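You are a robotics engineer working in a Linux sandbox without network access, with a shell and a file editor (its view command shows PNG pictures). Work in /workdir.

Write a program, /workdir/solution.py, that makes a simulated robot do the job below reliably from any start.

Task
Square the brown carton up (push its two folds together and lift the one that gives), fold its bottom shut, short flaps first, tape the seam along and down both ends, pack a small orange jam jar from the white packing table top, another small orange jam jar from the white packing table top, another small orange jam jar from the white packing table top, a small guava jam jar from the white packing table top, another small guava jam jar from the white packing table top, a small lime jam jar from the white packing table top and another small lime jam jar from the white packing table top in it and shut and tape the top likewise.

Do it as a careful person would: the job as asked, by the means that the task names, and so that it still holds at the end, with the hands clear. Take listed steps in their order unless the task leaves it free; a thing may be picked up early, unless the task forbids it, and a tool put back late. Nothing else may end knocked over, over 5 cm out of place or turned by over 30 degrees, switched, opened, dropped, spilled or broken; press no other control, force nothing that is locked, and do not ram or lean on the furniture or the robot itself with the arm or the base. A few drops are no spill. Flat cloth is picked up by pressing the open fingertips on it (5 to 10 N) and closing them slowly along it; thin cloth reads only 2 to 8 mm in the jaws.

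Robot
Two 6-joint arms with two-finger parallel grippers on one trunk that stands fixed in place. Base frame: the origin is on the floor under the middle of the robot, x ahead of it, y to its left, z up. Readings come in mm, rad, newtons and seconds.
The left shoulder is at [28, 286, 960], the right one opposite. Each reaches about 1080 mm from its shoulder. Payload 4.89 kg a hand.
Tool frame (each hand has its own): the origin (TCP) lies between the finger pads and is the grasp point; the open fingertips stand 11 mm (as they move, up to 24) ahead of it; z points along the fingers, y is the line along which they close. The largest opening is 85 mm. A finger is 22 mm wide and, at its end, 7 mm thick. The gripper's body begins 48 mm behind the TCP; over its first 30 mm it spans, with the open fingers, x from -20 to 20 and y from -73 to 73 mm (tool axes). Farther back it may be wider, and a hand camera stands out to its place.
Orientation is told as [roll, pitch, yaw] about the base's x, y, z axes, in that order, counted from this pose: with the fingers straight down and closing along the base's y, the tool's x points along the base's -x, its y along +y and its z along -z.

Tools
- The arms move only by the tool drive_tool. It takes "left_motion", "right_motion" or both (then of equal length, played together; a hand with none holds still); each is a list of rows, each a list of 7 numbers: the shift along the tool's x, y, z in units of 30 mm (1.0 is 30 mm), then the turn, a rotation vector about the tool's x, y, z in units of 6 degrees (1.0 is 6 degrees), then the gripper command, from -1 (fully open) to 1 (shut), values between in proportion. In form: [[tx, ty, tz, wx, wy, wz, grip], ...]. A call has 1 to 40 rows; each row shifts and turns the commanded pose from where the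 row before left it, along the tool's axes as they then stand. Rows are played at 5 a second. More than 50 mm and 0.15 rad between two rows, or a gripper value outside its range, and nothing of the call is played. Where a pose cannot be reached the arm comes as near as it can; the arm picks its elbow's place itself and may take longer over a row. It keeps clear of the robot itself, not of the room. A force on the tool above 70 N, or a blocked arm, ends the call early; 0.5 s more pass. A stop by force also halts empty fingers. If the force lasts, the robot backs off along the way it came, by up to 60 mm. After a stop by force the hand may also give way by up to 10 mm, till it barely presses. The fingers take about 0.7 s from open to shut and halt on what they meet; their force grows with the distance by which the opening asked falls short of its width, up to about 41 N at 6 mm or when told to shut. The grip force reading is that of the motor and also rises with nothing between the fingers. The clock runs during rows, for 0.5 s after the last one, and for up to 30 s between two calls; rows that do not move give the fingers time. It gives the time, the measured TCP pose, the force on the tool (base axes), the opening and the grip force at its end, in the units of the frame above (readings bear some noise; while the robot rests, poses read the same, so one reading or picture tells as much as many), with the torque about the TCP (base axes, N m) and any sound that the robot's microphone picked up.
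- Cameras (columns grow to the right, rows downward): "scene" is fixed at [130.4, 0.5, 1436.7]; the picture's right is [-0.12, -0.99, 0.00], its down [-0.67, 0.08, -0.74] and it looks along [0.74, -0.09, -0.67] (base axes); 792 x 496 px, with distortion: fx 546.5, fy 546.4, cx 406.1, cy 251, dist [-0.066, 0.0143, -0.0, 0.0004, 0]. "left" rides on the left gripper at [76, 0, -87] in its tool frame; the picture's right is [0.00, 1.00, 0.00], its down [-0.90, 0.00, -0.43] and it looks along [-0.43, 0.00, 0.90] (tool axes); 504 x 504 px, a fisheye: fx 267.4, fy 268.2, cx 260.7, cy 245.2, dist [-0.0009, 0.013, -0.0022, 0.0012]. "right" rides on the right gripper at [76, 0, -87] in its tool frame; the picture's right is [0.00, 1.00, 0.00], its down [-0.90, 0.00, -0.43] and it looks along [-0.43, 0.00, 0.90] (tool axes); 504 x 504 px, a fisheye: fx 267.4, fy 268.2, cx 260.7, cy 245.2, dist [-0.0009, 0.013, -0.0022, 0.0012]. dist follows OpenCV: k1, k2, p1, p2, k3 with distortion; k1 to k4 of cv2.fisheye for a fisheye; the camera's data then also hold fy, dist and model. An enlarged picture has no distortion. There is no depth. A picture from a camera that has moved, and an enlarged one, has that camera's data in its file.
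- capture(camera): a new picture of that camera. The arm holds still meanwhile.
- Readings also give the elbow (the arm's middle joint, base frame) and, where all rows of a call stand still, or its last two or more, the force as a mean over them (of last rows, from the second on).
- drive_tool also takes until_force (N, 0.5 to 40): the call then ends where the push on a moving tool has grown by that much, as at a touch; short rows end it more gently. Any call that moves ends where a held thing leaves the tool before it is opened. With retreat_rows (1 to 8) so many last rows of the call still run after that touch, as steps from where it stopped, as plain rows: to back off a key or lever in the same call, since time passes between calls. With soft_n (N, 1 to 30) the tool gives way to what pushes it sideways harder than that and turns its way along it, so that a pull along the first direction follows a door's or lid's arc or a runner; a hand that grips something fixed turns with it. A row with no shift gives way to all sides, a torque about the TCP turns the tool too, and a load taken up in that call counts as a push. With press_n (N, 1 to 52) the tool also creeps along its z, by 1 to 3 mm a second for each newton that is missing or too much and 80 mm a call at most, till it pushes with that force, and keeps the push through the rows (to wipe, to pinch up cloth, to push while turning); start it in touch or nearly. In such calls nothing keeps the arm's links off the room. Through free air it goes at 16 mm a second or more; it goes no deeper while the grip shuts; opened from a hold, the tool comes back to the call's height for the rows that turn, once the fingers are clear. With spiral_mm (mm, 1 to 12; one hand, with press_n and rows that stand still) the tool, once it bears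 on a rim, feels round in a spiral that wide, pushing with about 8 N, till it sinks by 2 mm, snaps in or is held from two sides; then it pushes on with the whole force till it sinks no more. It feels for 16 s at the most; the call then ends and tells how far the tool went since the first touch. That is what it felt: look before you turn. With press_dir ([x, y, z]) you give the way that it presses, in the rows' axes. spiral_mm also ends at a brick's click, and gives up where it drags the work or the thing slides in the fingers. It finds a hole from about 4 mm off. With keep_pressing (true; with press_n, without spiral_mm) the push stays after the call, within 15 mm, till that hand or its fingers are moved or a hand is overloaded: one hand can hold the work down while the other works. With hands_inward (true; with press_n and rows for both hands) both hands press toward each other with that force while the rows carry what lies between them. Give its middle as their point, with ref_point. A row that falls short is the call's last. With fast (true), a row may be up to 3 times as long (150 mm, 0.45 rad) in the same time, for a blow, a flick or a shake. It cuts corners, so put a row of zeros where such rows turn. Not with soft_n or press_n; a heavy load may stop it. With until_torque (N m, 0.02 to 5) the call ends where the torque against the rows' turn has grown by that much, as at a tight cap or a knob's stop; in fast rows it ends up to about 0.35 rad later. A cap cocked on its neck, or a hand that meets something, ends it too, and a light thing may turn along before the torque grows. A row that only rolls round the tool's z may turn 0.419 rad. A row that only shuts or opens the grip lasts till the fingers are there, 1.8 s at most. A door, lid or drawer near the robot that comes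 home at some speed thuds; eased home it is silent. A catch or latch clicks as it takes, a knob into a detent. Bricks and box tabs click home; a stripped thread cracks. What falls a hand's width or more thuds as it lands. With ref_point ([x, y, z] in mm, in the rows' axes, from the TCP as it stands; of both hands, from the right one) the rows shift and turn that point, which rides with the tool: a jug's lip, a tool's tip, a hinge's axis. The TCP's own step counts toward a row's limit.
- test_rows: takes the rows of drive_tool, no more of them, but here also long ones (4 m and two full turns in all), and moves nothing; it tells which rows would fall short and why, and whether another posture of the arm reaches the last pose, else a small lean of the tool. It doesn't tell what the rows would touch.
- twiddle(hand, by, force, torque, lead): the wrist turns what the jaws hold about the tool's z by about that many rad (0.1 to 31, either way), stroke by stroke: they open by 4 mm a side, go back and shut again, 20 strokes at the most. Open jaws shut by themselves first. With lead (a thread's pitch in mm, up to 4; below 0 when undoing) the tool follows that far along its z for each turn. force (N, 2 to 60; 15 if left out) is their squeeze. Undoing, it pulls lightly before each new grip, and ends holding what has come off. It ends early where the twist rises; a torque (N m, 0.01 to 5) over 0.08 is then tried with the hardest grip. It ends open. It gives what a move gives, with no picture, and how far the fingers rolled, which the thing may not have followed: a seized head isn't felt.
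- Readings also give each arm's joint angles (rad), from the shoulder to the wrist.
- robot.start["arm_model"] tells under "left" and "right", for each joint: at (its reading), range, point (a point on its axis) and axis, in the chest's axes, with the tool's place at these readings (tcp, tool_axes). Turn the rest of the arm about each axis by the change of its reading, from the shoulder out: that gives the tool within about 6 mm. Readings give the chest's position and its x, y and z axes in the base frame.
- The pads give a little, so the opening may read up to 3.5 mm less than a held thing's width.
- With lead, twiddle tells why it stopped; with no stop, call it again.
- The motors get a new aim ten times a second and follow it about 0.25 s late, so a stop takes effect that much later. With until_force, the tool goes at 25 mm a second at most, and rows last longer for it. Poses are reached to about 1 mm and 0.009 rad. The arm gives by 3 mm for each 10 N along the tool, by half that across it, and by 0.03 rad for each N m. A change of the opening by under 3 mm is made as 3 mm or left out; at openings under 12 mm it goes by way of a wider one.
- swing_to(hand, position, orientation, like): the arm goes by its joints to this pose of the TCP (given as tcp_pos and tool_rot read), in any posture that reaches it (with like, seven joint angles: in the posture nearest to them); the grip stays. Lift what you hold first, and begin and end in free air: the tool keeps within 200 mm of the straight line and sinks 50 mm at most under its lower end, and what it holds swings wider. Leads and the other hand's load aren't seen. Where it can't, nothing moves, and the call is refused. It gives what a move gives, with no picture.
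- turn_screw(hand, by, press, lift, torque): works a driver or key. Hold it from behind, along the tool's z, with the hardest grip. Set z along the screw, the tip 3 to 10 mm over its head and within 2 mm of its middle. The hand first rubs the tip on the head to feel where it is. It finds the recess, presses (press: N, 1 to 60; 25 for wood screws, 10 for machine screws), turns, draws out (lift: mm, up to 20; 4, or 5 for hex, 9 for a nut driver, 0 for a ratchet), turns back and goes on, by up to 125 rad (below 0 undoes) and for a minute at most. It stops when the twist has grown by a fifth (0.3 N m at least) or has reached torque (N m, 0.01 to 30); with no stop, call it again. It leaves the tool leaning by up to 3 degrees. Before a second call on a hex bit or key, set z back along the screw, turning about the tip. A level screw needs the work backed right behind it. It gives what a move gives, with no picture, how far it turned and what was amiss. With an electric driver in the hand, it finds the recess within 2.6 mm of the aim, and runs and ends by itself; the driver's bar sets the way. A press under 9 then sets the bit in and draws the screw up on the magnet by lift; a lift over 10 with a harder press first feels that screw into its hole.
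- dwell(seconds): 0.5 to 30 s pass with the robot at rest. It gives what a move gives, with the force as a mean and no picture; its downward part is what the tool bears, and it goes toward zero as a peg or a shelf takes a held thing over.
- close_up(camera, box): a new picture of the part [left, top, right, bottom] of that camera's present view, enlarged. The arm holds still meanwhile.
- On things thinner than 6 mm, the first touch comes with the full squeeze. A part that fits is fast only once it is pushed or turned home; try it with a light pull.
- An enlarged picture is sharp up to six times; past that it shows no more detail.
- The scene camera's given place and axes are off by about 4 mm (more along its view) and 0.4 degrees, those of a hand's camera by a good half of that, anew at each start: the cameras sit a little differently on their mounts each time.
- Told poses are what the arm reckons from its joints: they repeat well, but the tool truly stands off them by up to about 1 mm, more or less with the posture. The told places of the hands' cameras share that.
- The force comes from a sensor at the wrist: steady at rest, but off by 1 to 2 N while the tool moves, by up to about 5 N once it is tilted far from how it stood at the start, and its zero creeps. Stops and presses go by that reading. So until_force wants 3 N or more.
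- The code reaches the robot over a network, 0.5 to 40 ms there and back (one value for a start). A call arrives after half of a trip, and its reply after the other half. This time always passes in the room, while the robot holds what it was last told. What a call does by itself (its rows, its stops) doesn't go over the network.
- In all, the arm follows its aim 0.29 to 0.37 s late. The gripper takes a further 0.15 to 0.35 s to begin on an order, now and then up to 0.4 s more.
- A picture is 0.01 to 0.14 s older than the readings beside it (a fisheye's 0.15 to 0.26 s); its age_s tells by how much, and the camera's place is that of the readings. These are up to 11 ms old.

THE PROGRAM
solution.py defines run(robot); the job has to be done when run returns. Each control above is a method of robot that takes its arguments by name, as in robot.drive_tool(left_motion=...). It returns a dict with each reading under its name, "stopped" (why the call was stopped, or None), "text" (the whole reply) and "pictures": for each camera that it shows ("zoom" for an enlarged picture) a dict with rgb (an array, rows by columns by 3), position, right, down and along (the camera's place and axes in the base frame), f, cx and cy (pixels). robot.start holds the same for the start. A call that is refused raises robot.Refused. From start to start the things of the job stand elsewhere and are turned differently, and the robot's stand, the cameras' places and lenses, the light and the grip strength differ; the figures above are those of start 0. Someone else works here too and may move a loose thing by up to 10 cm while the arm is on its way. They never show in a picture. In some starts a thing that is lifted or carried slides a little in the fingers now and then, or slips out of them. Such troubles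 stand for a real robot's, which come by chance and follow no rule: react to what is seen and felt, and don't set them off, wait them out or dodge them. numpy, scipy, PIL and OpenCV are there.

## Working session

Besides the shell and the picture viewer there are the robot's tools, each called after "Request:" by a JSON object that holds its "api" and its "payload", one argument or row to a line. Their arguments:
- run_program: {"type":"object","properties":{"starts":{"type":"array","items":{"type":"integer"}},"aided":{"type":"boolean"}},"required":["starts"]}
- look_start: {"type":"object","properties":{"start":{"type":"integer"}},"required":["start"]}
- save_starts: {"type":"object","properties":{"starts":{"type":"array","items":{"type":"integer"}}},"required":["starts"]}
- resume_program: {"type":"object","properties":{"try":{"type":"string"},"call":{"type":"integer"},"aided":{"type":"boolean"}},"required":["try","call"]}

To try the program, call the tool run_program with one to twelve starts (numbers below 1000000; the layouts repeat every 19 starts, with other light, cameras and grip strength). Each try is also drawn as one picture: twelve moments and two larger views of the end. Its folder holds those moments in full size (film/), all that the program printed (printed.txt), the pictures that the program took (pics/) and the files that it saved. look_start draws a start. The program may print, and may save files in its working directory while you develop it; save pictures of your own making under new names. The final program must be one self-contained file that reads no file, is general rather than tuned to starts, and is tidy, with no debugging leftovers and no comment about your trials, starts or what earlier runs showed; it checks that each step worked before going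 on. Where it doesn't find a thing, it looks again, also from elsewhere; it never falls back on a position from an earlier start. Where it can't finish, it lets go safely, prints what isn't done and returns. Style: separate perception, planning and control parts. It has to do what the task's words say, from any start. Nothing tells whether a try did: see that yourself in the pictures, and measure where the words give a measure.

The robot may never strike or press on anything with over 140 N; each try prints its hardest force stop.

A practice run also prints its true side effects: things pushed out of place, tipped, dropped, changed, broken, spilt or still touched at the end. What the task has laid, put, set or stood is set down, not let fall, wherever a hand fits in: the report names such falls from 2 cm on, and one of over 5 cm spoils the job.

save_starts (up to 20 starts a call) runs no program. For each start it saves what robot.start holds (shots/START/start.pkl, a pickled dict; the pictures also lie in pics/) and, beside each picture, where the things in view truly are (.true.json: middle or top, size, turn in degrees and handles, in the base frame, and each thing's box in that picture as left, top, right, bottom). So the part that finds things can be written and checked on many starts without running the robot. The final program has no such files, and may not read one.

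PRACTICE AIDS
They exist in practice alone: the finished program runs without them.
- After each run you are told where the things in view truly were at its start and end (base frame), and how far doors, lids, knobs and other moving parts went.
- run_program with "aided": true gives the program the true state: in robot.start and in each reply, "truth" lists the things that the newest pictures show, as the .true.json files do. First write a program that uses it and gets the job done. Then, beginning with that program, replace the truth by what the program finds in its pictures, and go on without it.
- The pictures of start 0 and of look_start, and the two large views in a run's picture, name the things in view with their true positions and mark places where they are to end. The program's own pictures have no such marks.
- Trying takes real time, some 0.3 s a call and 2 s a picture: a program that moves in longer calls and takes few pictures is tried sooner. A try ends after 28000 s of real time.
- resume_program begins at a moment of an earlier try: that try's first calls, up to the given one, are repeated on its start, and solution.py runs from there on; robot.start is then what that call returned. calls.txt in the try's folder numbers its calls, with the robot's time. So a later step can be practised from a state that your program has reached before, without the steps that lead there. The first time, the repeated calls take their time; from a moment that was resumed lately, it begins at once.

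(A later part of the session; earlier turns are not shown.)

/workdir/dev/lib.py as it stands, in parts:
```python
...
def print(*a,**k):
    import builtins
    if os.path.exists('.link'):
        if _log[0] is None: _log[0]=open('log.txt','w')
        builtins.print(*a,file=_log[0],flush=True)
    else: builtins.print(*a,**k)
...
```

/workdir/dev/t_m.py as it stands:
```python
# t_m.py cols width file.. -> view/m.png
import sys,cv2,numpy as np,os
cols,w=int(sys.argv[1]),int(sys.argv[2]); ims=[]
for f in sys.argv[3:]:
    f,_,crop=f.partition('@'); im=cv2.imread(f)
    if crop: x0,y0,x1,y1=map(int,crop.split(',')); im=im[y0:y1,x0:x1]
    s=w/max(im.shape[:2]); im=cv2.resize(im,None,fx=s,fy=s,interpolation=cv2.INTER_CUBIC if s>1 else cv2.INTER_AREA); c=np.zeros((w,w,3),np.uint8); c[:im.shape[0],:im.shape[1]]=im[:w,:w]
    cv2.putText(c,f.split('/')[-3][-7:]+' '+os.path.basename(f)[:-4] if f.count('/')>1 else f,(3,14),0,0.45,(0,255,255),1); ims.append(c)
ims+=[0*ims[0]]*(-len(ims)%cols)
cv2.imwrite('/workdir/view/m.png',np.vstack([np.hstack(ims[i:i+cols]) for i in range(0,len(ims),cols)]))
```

```bash
cd /workdir; rm -f view/m.png; P=runs/060_start78/pics; python dev/t_m.py 3 480 $P/078_left.png $P/079_right.png $P/091_left.png $P/103_left.png $P/104_right.png $P/116_left.png; cat src/p4_plans.py
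```

```text
# ----------------------------------------------------------------------------
# Planning: the motions of each step, each in several variants
# ----------------------------------------------------------------------------

def raised(poses, height):
    return {h: shift(z=height) @ M for h, M in poses.items()}


def together(waypoints):
    return {h: [w[h] for w in waypoints] for h in waypoints[0]}


def slide_plans(flat, goal):
    """Both hands press on the flat carton and slide it; flat lies under its lower long wall."""
    for y, right, spins in itertools.product((0, -30, 35, 75), (170, 120), ((0, 0), (0, 180), (180, 180))):
        def at(frame, z):
            return {h: frame @ pose((x, y, z + top + tip_length(60)), DOWN @ rz(spin))
                    for h, x, top, spin in zip(HANDS, (-55, right), (9, 12), spins)}

        plan = Plan(dict.fromkeys(HANDS, 60), ('table', 'carton')).add('start', at(flat, 90))
        plan.add('lower', at(flat, 8)).add('press', at(flat, -3), speed=25, rest=1)
        plan.add('slide', at(goal, -3), speed=60, spin=15)
        yield plan.add('leave', at(goal, 70))


OVERBEND, STANDING_CORNER = 141.0, 89.0
FOLD_FINGERS = np.array([(x, y, 45) for x in (-LONG / 2 - 27, LONG / 2 + WIDE + 27) for y in (-32, -16, 0, 16, 32)])


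def square_shift(corner):
    """How far the carton is slid to the right while it opens, so that the left hand has room."""
    return np.interp(corner, [25, 80], [0, 115])


def fold_tips(flat, corner, slope, push, spins):
    """Fingertip edges on both folds, with the carton's corner at this angle and its lower wall at this slope."""
    along, normal = vec(cos(corner - slope), 0, sin(corner - slope)), vec(-sin(corner - slope), 0, cos(corner - slope))
    foot = vec(LONG / 2 + square_shift(corner), 0, CARD + np.interp(slope, [0, 10], [0, 3]))
    lean = np.interp(corner, [35, 95], [0, 30])
    left = foot + LONG * vec(-cos(slope), 0, sin(slope)) + CARD * normal + lean / 3 * along
    left[2] = max(left[2] - np.interp(corner, [35, 60], [5.5, 0]), 1.5 + 2 * FINGER * sin(lean))
    right = foot + WIDE * along - CARD * normal
    right[2] = max(1.5, right[2] - np.interp(corner, [15, 60], [6, 16]))
    right[0] += 16 * np.tan(np.radians(max(corner - slope - 90, 0))) - push
    return {'left': flat @ pose(left, ry(-lean)) @ pose((-FINGER, 0, tip_length(30)), DOWN @ rz(spins[0])),
            'right': flat @ pose(right) @ pose((FINGER, 0, tip_length(30)), DOWN @ rz(spins[1]))}


def square_plan(place, corner, spins, slack=0.0):
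    """Push the folds together, lift the right one, and bend on past square so that the carton stays open."""
    def at(corner, slope=0):
        push = np.interp(corner, [2, 8, 16, 30, 50], [slack + 25, slack + 22, slack + 8, slack, 0])
        return fold_tips(flat, corner, slope, push, spins)

    def moved(poses, left, right):
        return {h: pose(flat[:3, :3] @ d) @ poses[h] for h, d in zip(HANDS, (left, right))}

    first = 2 if corner < 12 else corner
    flat = place @ shift(-square_shift(first))
    on = fold_tips(flat, first, 0, 0, spins)
    beside = moved(on, (-5, 0, 0), (5, 0, 0))
    slopes = np.linspace(0, OVERBEND - 95, 8)
    plan = Plan(dict.fromkeys(HANDS, 30), ('table', 'carton'), spins=spins, on=on['right'], end=flat @ shift(square_shift(90)))
    plan.add('start', raised(beside, 80)).add('lower', raised(beside, 60)).add('lower', raised(beside, 3), guard=8)
    plan.add('beside', beside, speed=25).add('beside', {'left': on['left']}, speed=25)
    if first == 2:
        plan.add('touch', {'right': fold_tips(flat, 2, 0, 18, spins)['right']}, speed=12, until_force=6)
        plan.add('push', {'right': at(2)['right']}, speed=25)
        plan.add('push', together([at(c) for c in (5, 8, 12, 16)]), speed=60, rest=2)
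    plan.add('open', together([at(c) for c in range(20, 96, 5) if c > first]), speed=60, rest=1)
    plan.add('bend', together([at(95 + s, s) for s in slopes[1:]]), speed=60, rest=8)
    plan.add('bend', together([at(95 + s, s) for s in slopes[-2::-1]]), speed=60)
    clear = moved(at(95), (-20, 0, 10), (40, 0, 0))
    plan.add('leave', clear, speed=40)
    return plan.add('leave', moved(clear, (-25, 0, 60), (0, 0, 50)))


def square_plans(place, corner=2):
    return (square_plan(place, corner, (0, s)) for s in (0, 180))


def stand_way(lying, place):
    """The poses that the carton's middle passes as it is stood on its top flaps."""
    way = [blend(lying, place @ pose((0, 0, FLAP_END), rx(-90)), s) for s in np.linspace(0, 1, 10)]
    for M in way:
        M[2, 3] = np.abs(M[2, :3]) @ (OUTSIDE[0], FLAP_END, OUTSIDE[1]) + 10
    return way


def stand_plans(lying, place, corner=85.0):
    """The left hand pinches the left bottom flap and stands the carton on its top flaps."""
    way = stand_way(lying, place)
    way = [M @ pose((-FLAPS['near'][1], 0, 0), ry(90 - c)) for M, c in zip(way, np.linspace(corner, STANDING_CORNER, len(way)))]
    for pitch, side in itertools.product((55, 40, 28), (-1, 1)):
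        grip = aim_tool((0, -92, -15), (0, sin(pitch), -cos(pitch)), (0, -side, 0))
        first, last = shift(z=lying[2, 3] - way[0][2, 3]) @ way[0] @ grip, shift(z=-10) @ way[-1] @ grip
        plan = Plan({'left': 50}, ('carton',)).add('start', {'left': first @ shift(z=-120)})
        plan.add('reach', {'left': first @ shift(z=-60)}).add('reach', {'left': first}, guard=8)
        plan.add('turn', {'left': [M @ grip for M in way]}, speed=100, spin=35)
        plan.add('set', {'left': last}, speed=20, until_force=6)
        yield plan.add('leave', {'left': last @ shift(z=-80)})


def flap_tip(frame, angle, radius, lean, clear=0.0, side=0.0, gap=0.0, spin=0, pad=False):
    """Tool pose that holds a flap at this angle from outside; frame is its hinge and the hand leans outward.

    The push comes from the edge of the fingertips or, with pad, from the pad of the outer finger."""
    half = 3.5 if pad else FINGER
    along, normal = vec(sin(angle), 0, cos(angle)), vec(-cos(angle), 0, sin(angle))
    across, finger = vec(cos(lean), 0, sin(lean)), vec(-sin(lean), 0, cos(lean))
    if angle + lean >= 0:
        tip = radius * along + (CARD / 2 + clear + half * abs(normal @ across)) * normal
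    else:
        tip = 72 * along - (72 - radius) * finger - (CARD / 2 + clear + half) * across
    tip = tip + (0, side, 0) + (gap / 2 + half) * pad * across
    return frame @ pose(tip, ry(-lean)) @ pose((0, 0, tip_length(gap)), DOWN @ rz(spin))


def sweep(opened, last):
    """The angles that a flap passes from where it stands."""
    first = -opened - 12 if opened else 0
    return np.linspace(first, last, int((last - first) / 10) + 2)


def short_flap_plans(top, opened):
    """Both hands fold the short flaps; the right one, wide open, then holds them both down."""
    for right_lean, (turned, left_lean), (mine, other, side, spin) in itertools.product(
            (25, 5), ((0, 15), (180, 15), (0, 0), (180, 0)), (('near', 'far', -20, -90), ('far', 'near', 20, 90))):
        def right(angle, lean=None, clear=0):
            lean = np.interp(angle, [10, 60], [right_lean, 25]) if lean is None else lean
            radius = np.interp(angle, [50, 90], [55, 60.5])
            return flap_tip(hinge(top, mine), angle, radius, lean, clear, side, 85, spin, pad=True)

        def left(angle, clear=0):
            radius, lean = np.interp(angle, [40, 90], [53, 47]), np.interp(angle, [0, 90], [left_lean, 40])
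            return flap_tip(hinge(top, other), angle, radius, lean, clear, spin=turned)

        angles = sweep(opened, 100)
        clear = 8 if opened else 22
        outside = {'left': left(angles[0], clear), 'right': right(angles[0], clear=clear)}
        plan = Plan({'left': 0, 'right': 85}, ('carton', 'hand'))
        plan.add('start', {h: M @ shift(z=-65) for h, M in outside.items()}).add('lower', outside, guard=8)
        plan.add('fold', {'left': [left(a) for a in angles], 'right': [right(a) for a in angles]}, speed=50, rest=1)
        plan.add('bridge', {'right': [right(97, a) for a in (15, 7, 0)] + [shift(z=-8) @ right(97, 0)]}, speed=50, rest=1)
        plan.add('leave', {'left': [left(70), left(70) @ shift(z=-70)]}, speed=120)
        yield plan.add('release', {'right': shift(z=90) @ right(97, 0)}, speed=120)


def long_flap_plan(hand, top, opened, radii, leans, **tool):
    angles = sweep(opened, 90)

    def at(angle, clear=0):
        radius = np.interp(angle, [-20, 0, 30, 90], [55 if opened else radii[0], *radii])
        return flap_tip(hinge(top, hand), angle, radius, np.interp(angle, [0, 90], leans), clear, **tool)

    outside = at(angles[0], 8 if opened else 22)
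    plan = Plan({hand: tool.get('gap', 0)}, ('carton', 'hand')).add('start', {hand: outside @ shift(z=-65)})
    plan.add('lower', {hand: outside}, guard=8)
    return plan.add('fold', {hand: [at(a) for a in angles]}, speed=40, rest=1), at(90)


def left_flap_plans(top, opened):
    """The left hand folds the left long flap, from its middle, and stays on it until it is relieved."""
    for leans in ((20, 45), (12, 41), (5, 37)):
        plan, shut = long_flap_plan('left', top, opened, (67, 59, 42), leans)
        plan.add('press', {'left': shift(z=-8) @ shut}, speed=30, rest=1)
        yield plan.add('leave', {'left': [shift(z=10) @ shut, shift(z=20) @ shut @ shift(z=-70)]}, speed=100)


def two_tips(top, first, second, lean):
    """Tool pose with the fingertips' lower corners at two points, leaning to the right of their line."""
    first, second = vec(*first), vec(*second)
    along = unit(second - first)
    aside = unit(np.cross(along, UP))
    up = np.cross(aside, along)
    z, x = -(cos(lean) * up + sin(lean) * aside), cos(lean) * aside - sin(lean) * up
    gap = np.linalg.norm(second - first) - 7
    return top @ aim_tool((first + second) / 2 - FINGER * x - tip_length(gap) * z, z, x)


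def right_flap_plans(top, opened):
    """The right hand folds the right long flap and holds both long flaps, with a fingertip on each.

    Once the tape has joined them, it goes aside to the right flap's edge, out of the gun's way."""
    surface = LID - HINGE
    for leans, aside in (((15, 45), 50), ((5, 25), 40), ((-8, 10), 33)):
        def across(first, second, y=14, away=0, x=42, lean=45):
            return {'right': two_tips(top, (x, y - away, surface + first), (x + 50, -14 - away, surface + second), lean)}

        def edge(z, away=0):
            return {'right': two_tips(top, (-28, -56 - away, surface + z), (28, -56 - away, surface + z), aside)}

        plan, shut = long_flap_plan('right', top, opened, (67, 62, 57), leans, side=-50, gap=50)
        plan.add('hold', together([across(7, 0, -12, x=25, lean=min(45, aside)), across(7, 0), across(-5, -5)]),
                 speed=40, spin=20, rest=2)
        plan.add('aside', across(6, 6), speed=40).add('aside', together([across(10, 10, away=65), edge(12, 8)]), speed=100)
        plan.add('aside', together([edge(4), edge(-5)]), speed=30, rest=1)
        yield plan.add('leave', {'right': [edge(12)['right'], edge(20)['right'] @ shift(z=-70)]}, speed=80)


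def seam_point(s):
    """The roller's middle and the carton's normal, s mm along the seam from the near wall's upper edge."""
    edge, rim = vec(-LONG / 2 - CARD, -CARD / 2), vec(-LONG / 2, LID - HINGE)
    marks = np.cumsum([ROLLER_RADIUS * np.radians(25), np.linalg.norm(rim - edge), ROLLER_RADIUS * np.radians(65)])
    angle = np.interp(s, [0, *marks], [0, 25, 25, 90])
    normal = vec(-cos(angle), sin(angle))
    point = edge + (rim - edge) * np.interp(s, marks[:2], [0, 1]) + (max(s - marks[2], 0), min(s, 0))
    return point + ROLLER_RADIUS * normal, normal


SEAM_TOP = 27.1                       # where the flat part of the seam begins


def roller_give(tilt, normal):
    """How far the roller yields for each newton that pushes it along normal; most of it is a turn of the wrist."""
    soft, normal = vec(cos(tilt + 10), sin(tilt + 10)), vec(*normal)
    return 0.3 * normal + 1.6 * soft * (soft @ normal)


def gun_pose(top, grip, centre, tilt, normal=(0, 0), push=0.0):
    """Tool pose that pushes the roller at centre (x, z) against normal; the gun's nose leads by tilt."""
    x, z = vec(*centre) - push * roller_give(tilt, normal)
    R = ry(-tilt) @ np.c_[[0, 0, -1], [-1, 0, 0], [0, 1, 0]]
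    return top @ pose(vec(x, 0, z) - R @ GUN_ROLLER, R) @ grip


ROLLER_PUSHES = {'on': (0, (-1, 0), 5.0), 'top': (-33, (0, 1), 7.0), 'round': (-48, (1, 0), 5.5)}   # tilt, normal, newtons
CUT_TILTS = (-44, -40, -36, -32)


def tape_plan(top, grip):
    """The left hand rolls the tape up the near wall, along the seam and down the far wall, and cuts it."""
    first, flat, last = (push for _, _, push in ROLLER_PUSHES.values())

    def along(s, push=None):
        centre, normal = seam_point(s)
        push = np.interp(s, [10, 28], [first, flat]) if push is None else push
        return gun_pose(top, grip, centre, np.interp(s, [-25, 10, 40, 150, 240], [0, -25, -35, -35, -42]), normal, push)

    def wall(z, push=last, tilt=-48):
        return gun_pose(top, grip, (LONG / 2 + CARD + ROLLER_RADIUS, z), tilt, (1, 0), push)

    plan = Plan({'left': 22}, ('carton', 'hand'), {'left': carried(grip, GUN_PARTS)})
    plan.add('start', {'left': pose(top[:3, :3] @ (15, 45, 75)) @ along(-33, -6)})
    plan.add('back', {'left': pose(top[:3, :3] @ (-8, 0, 55)) @ along(-33, -6)}, speed=100, rest=2)
    plan.add('near', {'left': along(-33, -6)}, rest=2).add('on', {'left': along(-33)}, speed=20, rest=2)
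    plan.add('up', {'left': [along(s) for s in (-26, -20, -14, -8, *np.arange(-4, 29, 2.5))]}, speed=35, spin=15)
    plan.add('top', {'left': along(34)}, speed=20, spin=15, rest=2).add('join', {'left': along(48)}, speed=20, rest=1)
    plan.add('along', {'left': [along(s) for s in np.linspace(60, SEAM_TOP + LONG, 8)]}, speed=40, spin=15, rest=1)
    plan.add('over', {'left': [gun_pose(top, grip, c, -42) for c in ((123, 24), (132, 12))] + [wall(-8, -5, -44)]}, speed=40, rest=2)
    plan.add('round', {'left': wall(-8)}, speed=20, rest=2).add('down', {'left': wall(-52)}, speed=22, rest=1)
    for tilt in CUT_TILTS:
        plan.add(f'cut {tilt}', {'left': wall(-52, tilt=tilt)}, speed=40, spin=15, rest=1)
    away = pose(top[:3, :3] @ (22, 0, 0)) @ wall(-52, tilt=-38)
    return plan.add('leave', {'left': away}, speed=30).add('leave', {'left': shift(z=90) @ away}, speed=100)


def gun_plan(gun):
    """Straight down onto the gun's handle, and up with it."""
    at = gun @ GUN_GRIP
    plan = Plan({'left': 55}, ('gun',)).add('start', {'left': at @ shift(z=-90)})
    plan.add('reach', {'left': at @ shift(z=-50)}).add('reach', {'left': at}, until_force=8)
    return plan.add('lift', {'left': shift(z=110) @ at}, speed=100)


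def drag_plans(gun, goal):
    """The left hand pinches the hub of the roll and drags the gun along the table."""
    for lean, spin in itertools.product((0, 12, -12, 24, -24), range(0, 360, 30)):
        tips = pose(GUN_HUB + 4 * abs(sin(lean)) * UP, rz(spin) @ ry(lean)) @ pose((-7 * np.sign(lean), 0, tip_length(30)), DOWN)
        plan = Plan({'left': 44}, ('gun',)).add('start', {'left': gun @ tips @ shift(z=-80)})
        plan.add('reach', {'left': gun @ tips @ shift(z=-15)}, guard=8).add('reach', {'left': gun @ tips}, speed=15)
        plan.add('drag', {'left': [blend(gun, goal, s) @ tips for s in np.linspace(0.2, 1, 5)]}, speed=50, spin=20)
        yield plan.add('leave', {'left': goal @ tips @ shift(z=-80)})


class Carry:
    """One lift of the carton whose bottom is shut; start and goal lie on the table under its middle.

    It is tipped from one pitch to another: 0 is bottom up, a quarter turn either way is on end, a half turn is upright."""

    def __init__(self, start, goal, pitches):
        self.start, self.goal, self.pitches = start, goal, pitches

    def middle(self, s, clear=0.0):
        """The frame of the carton's middle, not tipped, and its pitch, at this share of the way."""
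        pitch = np.interp(s, [0, 1], self.pitches)
        return blend(self.start, self.goal, s) @ shift(z=clear - (BOX_OUTLINE @ ry(pitch)[2]).min()), pitch

    def swept(self):
        middles = [self.middle(s, 12) for s in np.linspace(0.1, 1, 7)]
        return np.vstack([apply(M @ turn(ry(pitch)), BOX_OUTLINE) for M, pitch in middles])

    def plans(self, hand):
        """One hand's part: the carton is held by its long walls, between the fingertips of both hands."""
        normal = vec(0, 1 if hand == 'left' else -1, 0)
        first, last, way = self.middle(0), self.middle(1), [self.middle(s, 12) for s in np.linspace(0, 1, 10)]
        for (lean, spin), offset in itertools.product(((50, 0), (35, 180), (65, 0), (50, 180), (65, 180), (80, 0)),
                                                      (0, -15, 15, -30, 30, -45, 45)):
            z, x = -(sin(lean) * normal + cos(lean) * UP), sin(lean) * UP - cos(lean) * normal
            tool = aim_tool(OUTSIDE[1] * normal - FINGER * x - tip_length(50) * z, z, x) @ turn(rz(spin))

            def at(middle, push, clear=0):
                frame, pitch = middle
                return {hand: frame @ pose(clear * UP - push * normal, ry(offset + pitch - np.mean(self.pitches))) @ tool}

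            plan = Plan({hand: 50}, ('carton',)).add('start', at(first, -45, 50))
            plan.add('reach', at(first, -14), speed=120).add('squeeze', at(first, 2), speed=20, rest=2)
            plan.add('carry', together([at(middle, 2) for middle in way]), speed=80, spin=25)
            plan.add('set', at(last, 2), speed=20, rest=1).add('leave', at(last, -20), speed=40)
            yield plan.add('leave', at(last, -45, 50))


SPREAD, SPREAD_REST = 100.0, 52.0     # how far the top flaps are bent outward, and about where they then stay
SPREAD_PAIRS = (('near', 'far'), ('left', 'right'))


def spread_plans(top, pair):
    """Both hands bend two facing flaps outward, so that the hand has room inside the carton."""
    for flaps, leans, spins in itertools.product((pair, pair[::-1]), ((20, 20), (5, 25), (25, 5)),
                                                 itertools.product((0, 180), repeat=2)):
        def at(angle, clear=0):
            tips = {}
            for h, flap, lean, spin in zip(HANDS, flaps, leans, spins):
                along, normal = vec(-sin(angle), 0, cos(angle)), vec(cos(angle), 0, sin(angle))
                corner = 42 * along + (CARD / 2 + clear) * normal
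                tips[h] = hinge(top, flap) @ pose(corner, ry(-lean)) @ pose((FINGER, 0, tip_length(0)), DOWN @ rz(spin))
            return tips

        plan = Plan(dict.fromkeys(HANDS, 0), ('carton',)).add('start', raised(at(0, 22), 55)).add('lower', at(0, 22), guard=8)
        plan.add('bend', together([at(a) for a in np.linspace(0, SPREAD, 10)]), speed=50, rest=8)
        yield plan.add('leave', together([at(70), at(45), raised(at(35), 55)]), speed=80)


JAR_GRIP = JAR_HEIGHT + 4             # height of the grasp point over a jar's foot
JAR_UPRIGHT = pose((0, 0, JAR_GRIP), DOWN)
JAR_LEANS = (0, 15, -15, 30, -30, 45, -45)
RIGHTING, RELAYING = (45, 55, 35), (90, 70, 110, 130)     # leans on a lying jar: it can then be stood up, or only laid elsewhere


def pick_plan(foot, grip, backward=False):
    """The right hand takes the jar whose foot has this frame, and lifts it straight up or backward, from under a flap."""
    at = foot @ grip
    plan = Plan({'right': 64}, ('table',), {'right': jar_parts(grip)} if backward else {}, grip=grip, backward=backward)
    plan.add('start', {'right': at @ shift(z=-70)})
    plan.add('reach', {'right': at @ shift(z=-32)}, speed=100).add('reach', {'right': at}, until_force=10)
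    way = [shift(z=12) @ at, shift(z=25) @ at @ shift(z=-85)] if backward else [shift(z=75) @ at]
    return plan.add('lift', {'right': way}, speed=100)


def pick_plans(place, leans, first=0, backward=False):
    """Take a standing jar by its lid and shoulder; the hand leans about its closing line, which is turned from first."""
    for lean, angle in itertools.product(leans, sorted(range(-180, 180, 15), key=abs)):
        depth = np.interp(abs(lean), [0, 40], [0, 16])
        yield pick_plan(shift(*place), pose((0, 0, JAR_GRIP - depth), rz(first + angle) @ ry(lean) @ DOWN), backward)


def lying_pick_plans(foot, leans):
    """Take a lying jar by its sides; the hand leans so far from the jar's axis, beyond its lid."""
    for lean, spin in itertools.product(leans, (0, 180)):
        yield pick_plan(foot, pose((-6, 0, 28), ry(-lean) @ DOWN @ rz(spin)))


def jar_parts(grip):
    return carried(grip, [((0, 0, 21), (0, 0, 31), 24)])


def put_plans(feet, grip, height, touch):
    """Lower the held jar from this height until its foot has one of these frames."""
    for foot in feet:
        at = foot @ grip
        plan = Plan({'right': 49}, touch, {'right': jar_parts(grip)}, at=at, foot=foot).add('start', {'right': shift(z=height) @ at})
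        plan.add('lower', {'right': shift(z=min(height, 90)) @ at}, speed=100)
        plan.add('set', {'right': shift(z=-8) @ at}, until_force=4)
        yield plan.add('leave', {'right': [at @ shift(z=-30), shift(z=height - 30) @ at @ shift(z=-30)]}, speed=100)


def pack_plans(top, slot, grip=JAR_UPRIGHT):
    """Lower an upright jar into its place in the open carton."""
    x, y, angle = slot
    floor = -2 * HINGE + CARD / 2 - CARD * (abs(x) < LONG / 2 - 70)
    inward = -np.sign(y if angle == 0 else x) or 1
    first = -90 * inward if angle == 0 else 90 + 90 * inward
    return put_plans([top @ pose((x, y, floor), rz(a)) for a in (first, first + 180)], grip, 165, ('carton', 'table'))


def look_plans(hand, target, source, now, distance):
    """Poses from which the hand's camera sees target, about from the direction of source; the nearest to now first."""
    toward = np.degrees(np.arctan2(source[1] - target[1], source[0] - target[0])) + (-15 if hand == 'left' else 15)
    found = []
    for rise, aside, roll, farther in itertools.product((60, 72, 50, 85), (0, 25, -25, 50, -50), range(0, 360, 45), (0, 70)):
        back = rz(toward + aside) @ vec(cos(rise), 0, sin(rise))
        tool = aim_tool(target + (distance + farther) * back, -back, UP) @ pose(R=rz(roll)) @ shift(*-CAMERA_AT)
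        turned = np.degrees(np.linalg.norm(rotvec(now[:3, :3].T @ tool[:3, :3])))
        found.append((abs(rise - 60) + abs(aside) / 2 + farther / 4 + turned / 5, tool))
    return [Plan({hand: 85}).add('start', {hand: tool}) for _, tool in sorted(found, key=lambda f: f[0])]


def feel_plans(hand, spots):
    """Touch the table lightly with the fingertips, at one of these spots."""
    for spot, spin in itertools.product(spots, range(0, 360, 45)):
        tip = pose(spot + tip_length(30) * UP, rz(spin) @ DOWN)
        plan = Plan({hand: 30}, ('table',)).add('start', {hand: shift(z=90) @ tip})
        plan.add('lower', {hand: shift(z=25) @ tip}, speed=100)
        plan.add('touch', {hand: shift(z=-25) @ tip}, speed=15, until_force=4)
        yield plan.add('leave', {hand: shift(z=90) @ tip}, speed=100)
```

View /workdir/view/m.png

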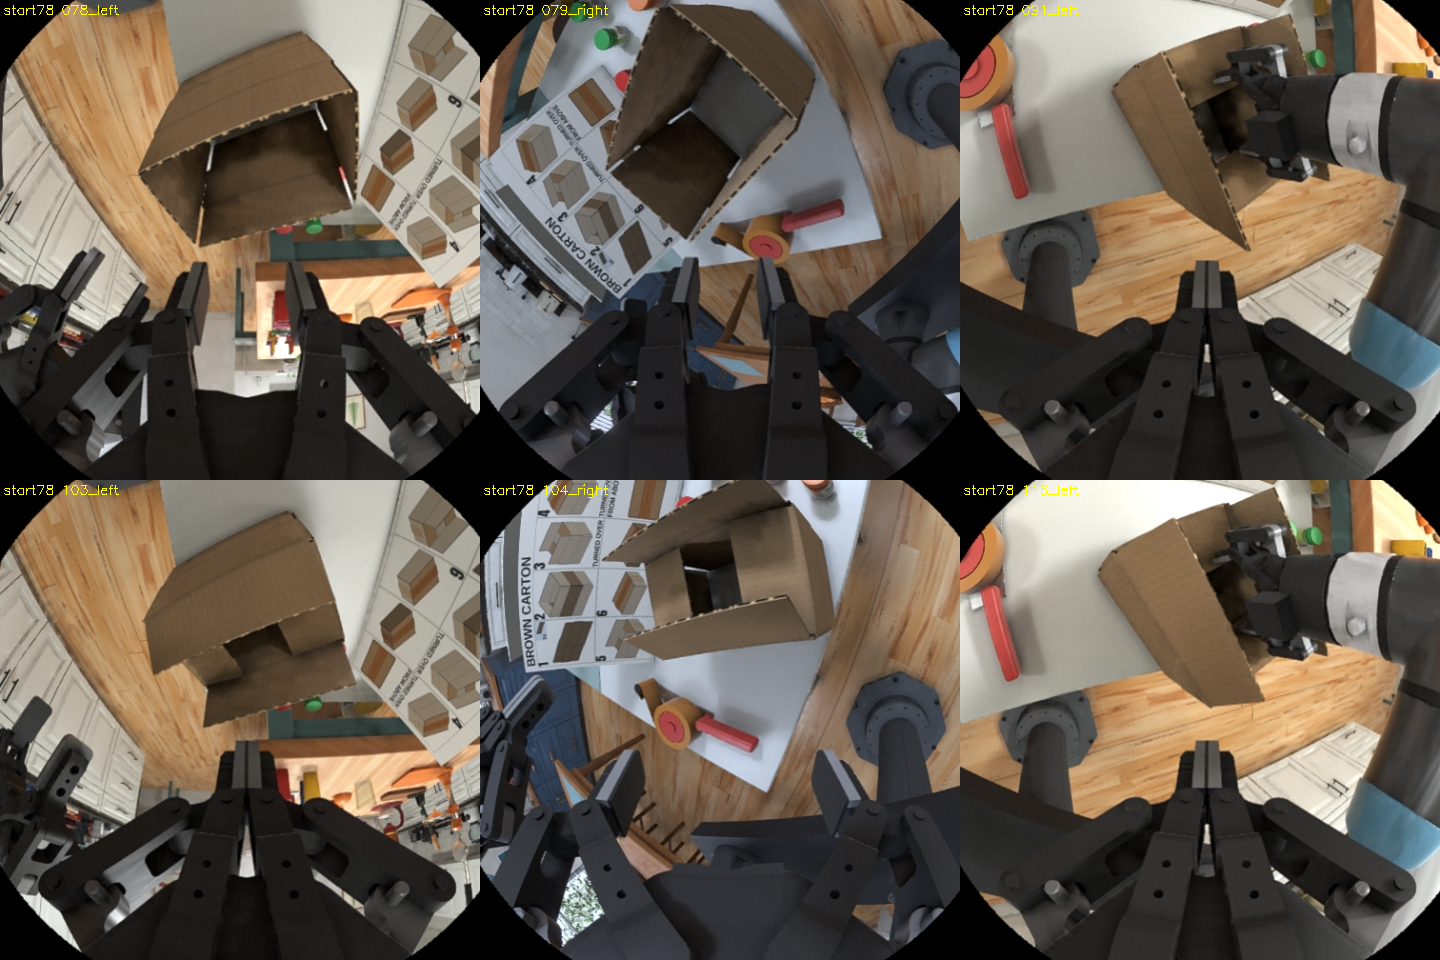

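```bash
cd /workdir; rm -f view/m.png; python - <<'E'
from PIL import Image, ImageDraw
import glob
ims=[]
for s in [76,77,79,80,81,82,83,84,85,86,87]:
    im=Image.open(f'runs/060_start{s}/film.png').convert('RGB')
    print(s, im.size, sorted(glob.glob(f'runs/060_start{s}/film/*'))[-1], Image.open(sorted(glob.glob(f'runs/060_start{s}/film/*'))[-1]).size)
E
ls runs/060_start79; for s in 76 77 79 80 81 82 83 84 85 86 87; do echo $s $(ls runs/060_start$s/pics | grep png | tail -6); done
```

```text
76 (1280, 1000) runs/060_start76/film/11_870s.png (640, 400)
77 (1280, 1000) runs/060_start77/film/11_798s.png (640, 400)
79 (1280, 1000) runs/060_start79/film/11_1100s.png (640, 400)
80 (1280, 1000) runs/060_start80/film/11_823s.png (640, 400)
81 (1280, 1000) runs/060_start81/film/11_781s.png (640, 400)
82 (1280, 1000) runs/060_start82/film/11_875s.png (640, 400)
83 (1280, 1000) runs/060_start83/film/11_806s.png (640, 400)
84 (1280, 1000) runs/060_start84/film/11_796s.png (640, 400)
85 (1280, 1000) runs/060_start85/film/11_754s.png (640, 400)
86 (1280, 1000) runs/060_start86/film/11_826s.png (640, 400)
87 (1280, 1000) runs/060_start87/film/11_821s.png (640, 400)
calls.txt
film
film.png
pics
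printed.txt
solution.py
76 516_left.png 521_left.png 523_left.png 524_right.png 528_left.png 529_right.png
77 479_left.png 484_left.png 486_left.png 487_right.png 489_left.png 490_right.png
79 605_left.png 611_left.png 613_left.png 614_right.png 616_left.png 617_right.png
80 473_left.png 478_left.png 481_left.png 482_right.png 484_left.png 485_right.png
81 470_left.png 475_left.png 477_left.png 478_right.png 480_left.png 481_right.png
82 534_left.png 539_left.png 541_left.png 542_right.png 544_left.png 545_right.png
83 490_left.png 495_left.png 497_left.png 498_right.png 500_left.png 501_right.png
84 435_left.png 440_left.png 442_left.png 443_right.png 445_left.png 446_right.png
85 430_left.png 435_left.png 437_left.png 438_right.png 440_left.png 441_right.png
86 465_left.png 471_left.png 473_left.png 474_right.png 476_left.png 477_right.png
87 453_left.png 459_left.png 461_left.png 462_right.png 464_left.png 465_right.png
```

```bash
cd /workdir; cat dev/t_tape.py; cat dev/t_c.py; cat src/p5c_scene.py; grep -n "class PicRun" -A32 dev/devkit.py
```

```text
from final import *
ims=[]
for a in sys.argv[1:]:
  d,k=a.split(':'); k=int(k); V=[load_view(d,k-1),load_view(d,k)]; e,loose,ids,T=pickle.load(open(rundir(d)+f'/c_{k:03d}.pkl','rb')); c,q=find_carton(V,Carton(**e),loose)
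  for v in V:
    s=np.arange(-50,290,1.); P=[]
    for si in s:
        p,n=seam_point(si); p=p-ROLLER_RADIUS*n
        if si>SEAM_TOP+LONG: p=vec(LONG/2+CARD,5.75-(si-SEAM_TOP-LONG))
        P.append([(p[0],y,p[1]) for y in np.arange(-70,70,1.)])
    P=apply(c.top,np.array(P)).transpose(1,0,2); px=v.project(P); im=v.colours(px); im[v.kind(px)==HIDDEN]=0; t=tints(im)-v.white
    ims.append(cv2.resize(np.vstack([np.clip(im*1.2,0,255),np.clip(np.repeat(t.sum(-1,keepdims=True),3,-1)*170,0,255)]).astype(np.uint8),None,fx=1.4,fy=1.1))
    builtins.print(a,v.camera,'tape',np.round(np.median(t[55:85,90:270].reshape(-1,2),0),2).tolist(),'card',np.round(np.median(np.r_[t[10:35,90:270],t[105:130,90:270]].reshape(-1,2),0),2).tolist())
sheet(ims,3)
from final import *
# crops round the carton: t_c.py RUNDIR cols k...
ims=[]
for k in map(int,sys.argv[3:]):
    v=load_view(sys.argv[1],k); c=Carton(**v.meta['carton']).middle[:3,3]; p=v.project(c).astype(int); r=int(170*v.focal[0]/np.linalg.norm(c-v.place))
    im=np.pad(np.clip(v.rgb*1.2,0,255).astype(np.uint8),((400,400),(400,400),(0,0)))[400+p[1]-r:400+p[1]+r,400+p[0]-r:400+p[0]+r]; im=cv2.resize(im,(300,300),interpolation=cv2.INTER_AREA); cv2.putText(im,str(k),(5,22),0,.7,(255,255,0),2); ims.append(im)
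sheet(ims,int(sys.argv[2]))


# ----------------------------------------------------------------------------
# Perception: what is known of the things on the table
# ----------------------------------------------------------------------------

def distinct(jars):
    """These jars, less each that stands where an earlier one does."""
    kept = []
    for jar in jars:
        if all(np.linalg.norm(jar[1] - place) > 1.8 * LID_RADIUS for _, place in kept):
            kept.append(jar)
    return kept


class Scene:
    """Takes pictures, keeps the things' places, and with them the room's obstacles."""

    def __init__(self, hands, room):
        self.hands, self.room = hands, room
        self.whites = {camera: white_tint(picture) for camera, picture in hands.robot.start['pictures'].items()}
        self.mounts = dict.fromkeys(self.whites, np.eye(4))
        self.leaflet = self.gun = self.carton = None
        self.jars = []

    def view(self, camera):
        """A camera's new picture, with the robot left out."""
        picture = self.hands.call('capture', camera=camera)['pictures'][camera]
        view = View(camera, picture, self.hands.frame, self.whites[camera]).changed(mount=self.mounts[camera])
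        view = view.without(boxes=[(self.room.chest @ BEAM_AT, BEAM_HALF + 3)])
        for h, arm in self.room.arms.items():
            ends, radii = arm.capsules(arm.joints([self.hands.pose(h)])[0], self.hands.gap(h))
            parts = [8, 11, 12] if h == camera else slice(None)
            view = view.without(zip(ends[0, parts], radii[parts] + (4 if h == camera else 8)))
        return view

    def reframe(self, frame, views=()):
        """Make frame, given in the present work frame, the work frame."""
        self.hands.frame = self.hands.frame @ frame
        self.room.place_robot(self.hands.chest())
        for view in views:
            view.pose = inv(frame) @ view.pose

    def start_afresh(self):
        """Know nothing: the work frame is the base's, at about the height of a table."""
        self.reframe(inv(self.hands.frame))
        self.reframe(shift(z=self.hands.chest()[2, 3] - 220))
        self.mounts = dict.fromkeys(self.whites, np.eye(4))
        self.room.solids = {'unknown': unknown_solids()}

    def update(self, **things):
        self.__dict__.update(things)
        self.room.solids = {'table': table_solids(), 'around': surroundings(), 'leaflet': leaflet_solids(self.leaflet),
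                            'carton': self.carton.solids(), 'gun': [] if self.gun is None else gun_solids(self.gun),
                            'jars': jar_solids([place for _, place in self.jars])}

    def find_table(self, views):
        """Make the table's frame the work frame; tells whether it was found."""
        frame, sure = find_table(views)
        if sure >= SURE:
            self.reframe(frame, views)
        return sure >= SURE

    def survey(self, views, loose):
        """Find everything afresh, with the table's height known to about loose; returns what is still in doubt."""
        frame, table = fit_table(views, loose)
        self.reframe(frame, views)
        leaflet, drawn = find_leaflet(views)
        close = [view for view in views if view.fisheye]
        carton, flat = find_carton(close, [Carton(pose((300, 180, 0)), None, 2)], (1.5, 1, 1, 1, 1), (170, 130, 45))
        gun, red = find_gun(close, pose((150, 200, 0), rz(90)), (150, 150, 90))
        self.update(leaflet=leaflet, carton=carton, gun=gun, jars=[])
        self.see_jars(close[-4:])
        doubts = [name for name, sure in dict(table=table, leaflet=drawn, carton=flat, gun=red).items() if sure < SURE]
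        return doubts + ['jars'] * (len(self.jars) < len(JAR_ORDER))

    def calibrate(self, views, doubts):
        """Find how the cameras sit on their mounts, from the things that were found in these views beyond doubt."""
        shapes = dict(gun=gun_shape(self.gun), carton=carton_shape(self.carton, (1.5, 1, 1, 1, 1)))
        shapes = [table_shape(0, 0.01)] + [shape for name, shape in shapes.items() if name not in doubts]
        self.mounts = fit_mounts(views, shapes + [lid_shape(place) for _, place in self.jars])
        return [view.changed(mount=self.mounts[view.camera]) for view in views]

    def see_carton(self, views, guesses, loose, least):
        """Find the carton, which should be about like one of the guesses; tells whether it was found at least so surely."""
        carton, sure = find_carton(views, guesses, loose)
        if sure >= least:
            self.update(carton=carton)
        return sure >= least

    def see_gun(self, views, guess, reach=(130, 130, 60)):
        gun, sure = find_gun(views, guess, reach)
        if sure >= SURE:
            self.update(gun=gun)
        return sure >= SURE

    def carton_stayed(self, views):
        carton, sure = fit_carton(views, self.carton, (1, 2, 2, 2, 2))
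        return sure >= SURE and apart(carton.place, self.carton.place) < 10

    def bare(self, view, level):
        """The view less what the leaflet and the carton hide of the plane at this level, and less the gun."""
        slope = pose(R=rx(np.degrees(np.arctan2(LEAFLET_SLOPE[2], LEAFLET_SLOPE[1]))))
        view = view.without(boxes=[(self.leaflet @ slope @ shift(y=150), (210, 150, 1)),
                                   *[(frame, vec(*half) + 3) for frame, half in self.carton.panels()]], level=level)
        return view if self.gun is None else view.without(boxes=[(self.gun @ shift(0, 0, 29), (158, 66, 30))])

    def see_loose_jar(self, view, near, reach):
        """The frame of the foot of a jar near there that is not one of the known ones, or None."""
        view = self.bare(view, 0).without([((place + 5 * UP, place + 45 * UP), 27) for _, place in self.jars])
        foot, sure = find_loose_jar(view, near, reach)
        return foot if sure >= 0.6 else None

    @staticmethod
    def shows_jar(view, foot):
        """Whether a jar stands about there."""
        return bool(find_jars(view, foot[:2] - 16, foot[:2] + 16, foot[2]))

    def forget(self, place):
        self.update(jars=[jar for jar in self.jars if np.linalg.norm(jar[1] - place) > LID_RADIUS])

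    def see_jars(self, views):
        """Note the jars that show on the table, and forget those that plainly have gone; returns the former."""
        views = [self.bare(view, JAR_HEIGHT) for view in views]
        found = [(view, *jar) for view in views for jar in find_jars(view, (30, 15), (TABLE_SIZE[0] - 10, 450))]
        hidden = []
        for kind, place in self.jars:
            rim = circle(place + JAR_HEIGHT * UP, LID_RADIUS, 12)[:, 0]
            plain = [view for view in views if view.close_to(place) and (view.kind(view.project(rim)) != HIDDEN).all()]
            found += [(view, kind, there) for view in plain for there, sure in [fit_lid(view, place)]
                      if sure > 0.7 and lid_kind(view, there) in (kind, None) and np.linalg.norm(there - place) < 6]
            hidden += [(kind, place)] * (not plain)
        found = [jar[1:] for jar in sorted(found, key=lambda jar: np.linalg.norm(jar[0].place - jar[2]))
                 if min(solid.distance(jar[2] + 10 * UP) for solid in self.room.solids['carton']) > 5]
        self.update(jars=distinct(found + hidden))
        return distinct(found)
232:class PicRun:
233-    """views of an unaided run, from its pics/ folder (hand poses from the cameras' data)"""
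234-    def __init__(s,run):
235-        s.d=rundir(run); s.files=sorted(glob.glob(s.d+'/pics/*.png')); s.start=int(s.d.split('start')[-1])
236-        s.whites={f.split('_')[-1][:-4]:white_tint(s.pic(f)) for f in s.files if '/000_' in f}
237-    def pic(s,f):
238-        p=json.load(open(f[:-4]+'.json')); p['rgb']=cv2.imread(f)[...,::-1].copy(); return p
239-    def tool(s,f):
240-        p=json.load(open(f[:-4]+'.json')); C=pose(p['position'],np.c_[p['right'],p['down'],p['along']])
241-        return C@inv(pose((76,0,-87),np.c_[[0,1,0],unit([-.9,0,-.43]),unit([-.43,0,.9])]))
242-    def ids(s): return [(int(os.path.basename(f)[:3]),f.split('_')[-1][:-4]) for f in s.files]
243-    def view(s,k,frame,cam=None,gap=85,mount=np.eye(4)):
244-        f=[f for f in s.files if os.path.basename(f).startswith(f'{k:03d}_{cam or ""}')][0]; cam=f.split('_')[-1][:-4]
245-        v=View(cam,s.pic(f),frame,s.whites[cam]).changed(mount=mount); room=Room(inv(frame)@shift(0,0,960)); v=v.without(boxes=[(room.chest@BEAM_AT,BEAM_HALF+3)])
246-        for h,arm in room.arms.items():
247-            g=[g for g in s.files if g.endswith(h+'.png') and abs(int(os.path.basename(g)[:3])-k)<=1]
248-            if not g: continue
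249-            ends,radii=arm.capsules(arm.joints([inv(frame)@s.tool(g[-1])])[0],gap); parts=[8,11,12] if h==cam else slice(None)
250-            v=v.without(zip(ends[0,parts],radii[parts]+(4 if h==cam else 8)))
251-        v.id=k; return v
```

```bash
cd /workdir; cat > dev/t_end.py <<'E'
# t_end.py RUN starts... : the last four hand pictures of unaided tries (tape from above and at both ends), cropped round the carton
import sys,glob,cv2,numpy as np
run=sys.argv[1]; rows=[]
for s in sys.argv[2:]:
    fs=sorted(glob.glob(f'runs/{run}_start{s}/pics/*.png'))[-4:]
    row=[]
    for f in fs:
        im=cv2.imread(f)[20:320,102:402]; im=np.clip(im*1.25,0,255).astype(np.uint8); im=cv2.resize(im,(250,250),interpolation=cv2.INTER_AREA)
        cv2.putText(im,f'{s} {f.split("/")[-1][:-4]}',(3,14),0,.5,(0,255,255),1); row.append(im)
    rows.append(np.hstack(row[1:]))
if len(rows)%2: rows.append(rows[0]*0)
cv2.imwrite('view/m.png',np.vstack([np.hstack(rows[i:i+2]) for i in range(0,len(rows),2)]))
E
rm -f view/m.png; python dev/t_end.py 060 76 77 79 80 81 82 83 84
```

```text
(no output)
```

View /workdir/view/m.png

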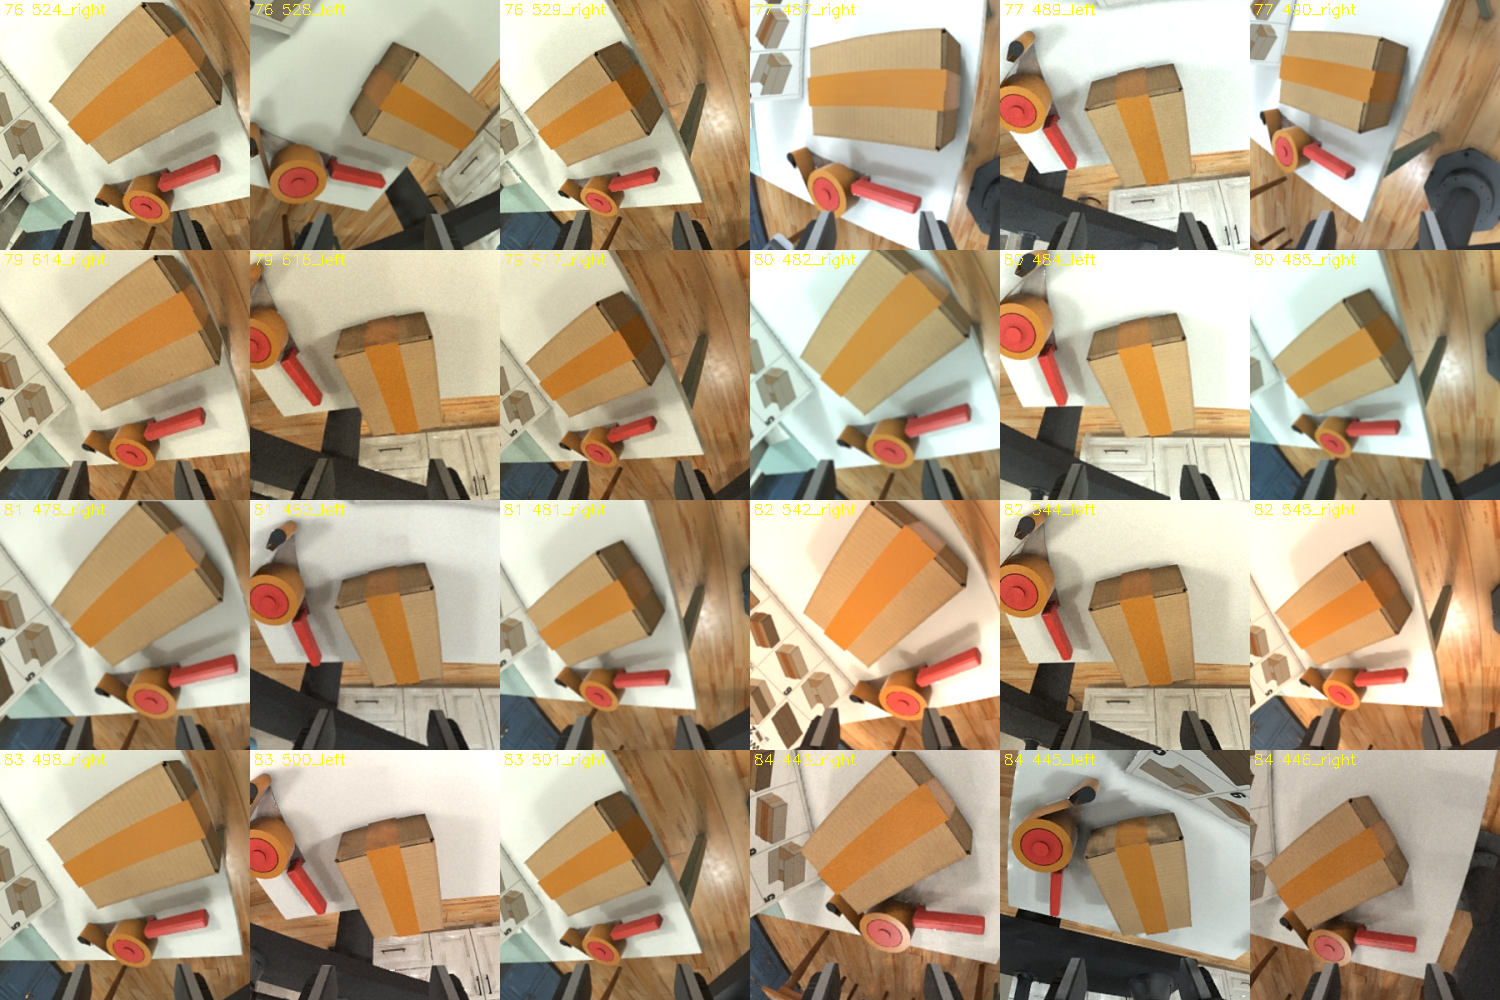

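```bash
cd /workdir; cat runs/060_start79/printed.txt; ls runs/060_start79/pics | grep png | tr '\n' ' '; echo; cat runs/060_start80/printed.txt;  ls runs/060_start80/pics | grep png | tr '\n' ' '
```

```text
Trying again, as the flaps do not stay shut.
Trying again, as the flaps do not stay shut.
The carton is packed and taped.
000_left.png 000_right.png 000_scene.png 001_scene.png 002_left.png 003_right.png 006_left.png 007_right.png 010_left.png 011_right.png 014_left.png 015_right.png 026_left.png 027_right.png 028_scene.png 035_left.png 036_right.png 040_left.png 041_right.png 042_scene.png 060_left.png 061_right.png 065_left.png 066_scene.png 076_left.png 077_right.png 081_left.png 082_right.png 083_scene.png 090_left.png 107_left.png 111_left.png 121_left.png 142_left.png 147_left.png 149_left.png 150_right.png 153_left.png 154_right.png 156_left.png 157_right.png 161_left.png 162_right.png 165_left.png 166_right.png 167_scene.png 175_left.png 176_right.png 180_left.png 181_right.png 182_scene.png 190_left.png 191_right.png 195_left.png 196_right.png 197_scene.png 205_left.png 206_right.png 210_left.png 211_right.png 212_scene.png 217_left.png 218_right.png 221_left.png 222_right.png 223_scene.png 228_left.png 229_right.png 232_right.png 243_left.png 244_right.png 251_right.png 255_right.png 264_left.png 265_right.png 273_right.png 276_right.png 287_left.png 288_right.png 295_right.png 298_right.png 313_right.png 323_left.png 324_right.png 331_right.png 334_right.png 349_right.png 358_left.png 359_right.png 367_right.png 370_right.png 384_right.png 394_left.png 395_right.png 402_right.png 405_right.png 420_right.png 429_left.png 430_right.png 437_right.png 440_left.png 441_right.png 442_scene.png 448_left.png 463_left.png 466_left.png 475_left.png 493_left.png 498_left.png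 500_left.png 501_right.png 503_left.png 504_right.png 518_left.png 521_left.png 531_left.png 549_left.png 555_left.png 557_left.png 558_right.png 560_left.png 561_right.png 574_left.png 577_left.png 587_left.png 605_left.png 611_left.png 613_left.png 614_right.png 616_left.png 617_right.png 
Trying again, as the jar is not seen in its place.
The carton is packed and taped.
000_left.png 000_right.png 000_scene.png 001_scene.png 002_left.png 003_right.png 006_left.png 007_right.png 010_left.png 011_right.png 014_left.png 015_right.png 026_left.png 027_right.png 028_scene.png 035_left.png 036_right.png 040_left.png 041_right.png 042_scene.png 060_left.png 061_right.png 066_left.png 067_scene.png 077_left.png 078_right.png 082_left.png 083_right.png 084_scene.png 091_left.png 108_left.png 111_left.png 121_left.png 145_left.png 150_left.png 152_left.png 153_right.png 155_left.png 156_right.png 160_left.png 161_right.png 162_scene.png 171_left.png 172_right.png 175_left.png 176_right.png 177_scene.png 185_left.png 186_right.png 190_left.png 191_right.png 192_scene.png 200_left.png 201_right.png 205_left.png 206_right.png 207_scene.png 212_left.png 213_right.png 216_left.png 217_right.png 218_scene.png 223_left.png 224_right.png 227_right.png 238_left.png 239_right.png 247_right.png 250_right.png 259_left.png 260_right.png 268_right.png 271_right.png 281_left.png 282_right.png 289_right.png 291_left.png 292_right.png 294_right.png 296_right.png 298_right.png 302_right.png 304_right.png 307_right.png 316_left.png 317_right.png 325_right.png 328_right.png 337_left.png 338_right.png 346_right.png 349_right.png 364_right.png 373_left.png 374_right.png 381_right.png 385_right.png 399_right.png 409_left.png 410_right.png 417_right.png 420_left.png 421_right.png 422_scene.png 428_left.png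 443_left.png 446_left.png 455_left.png 473_left.png 478_left.png 481_left.png 482_right.png 484_left.png 485_right.png 
```

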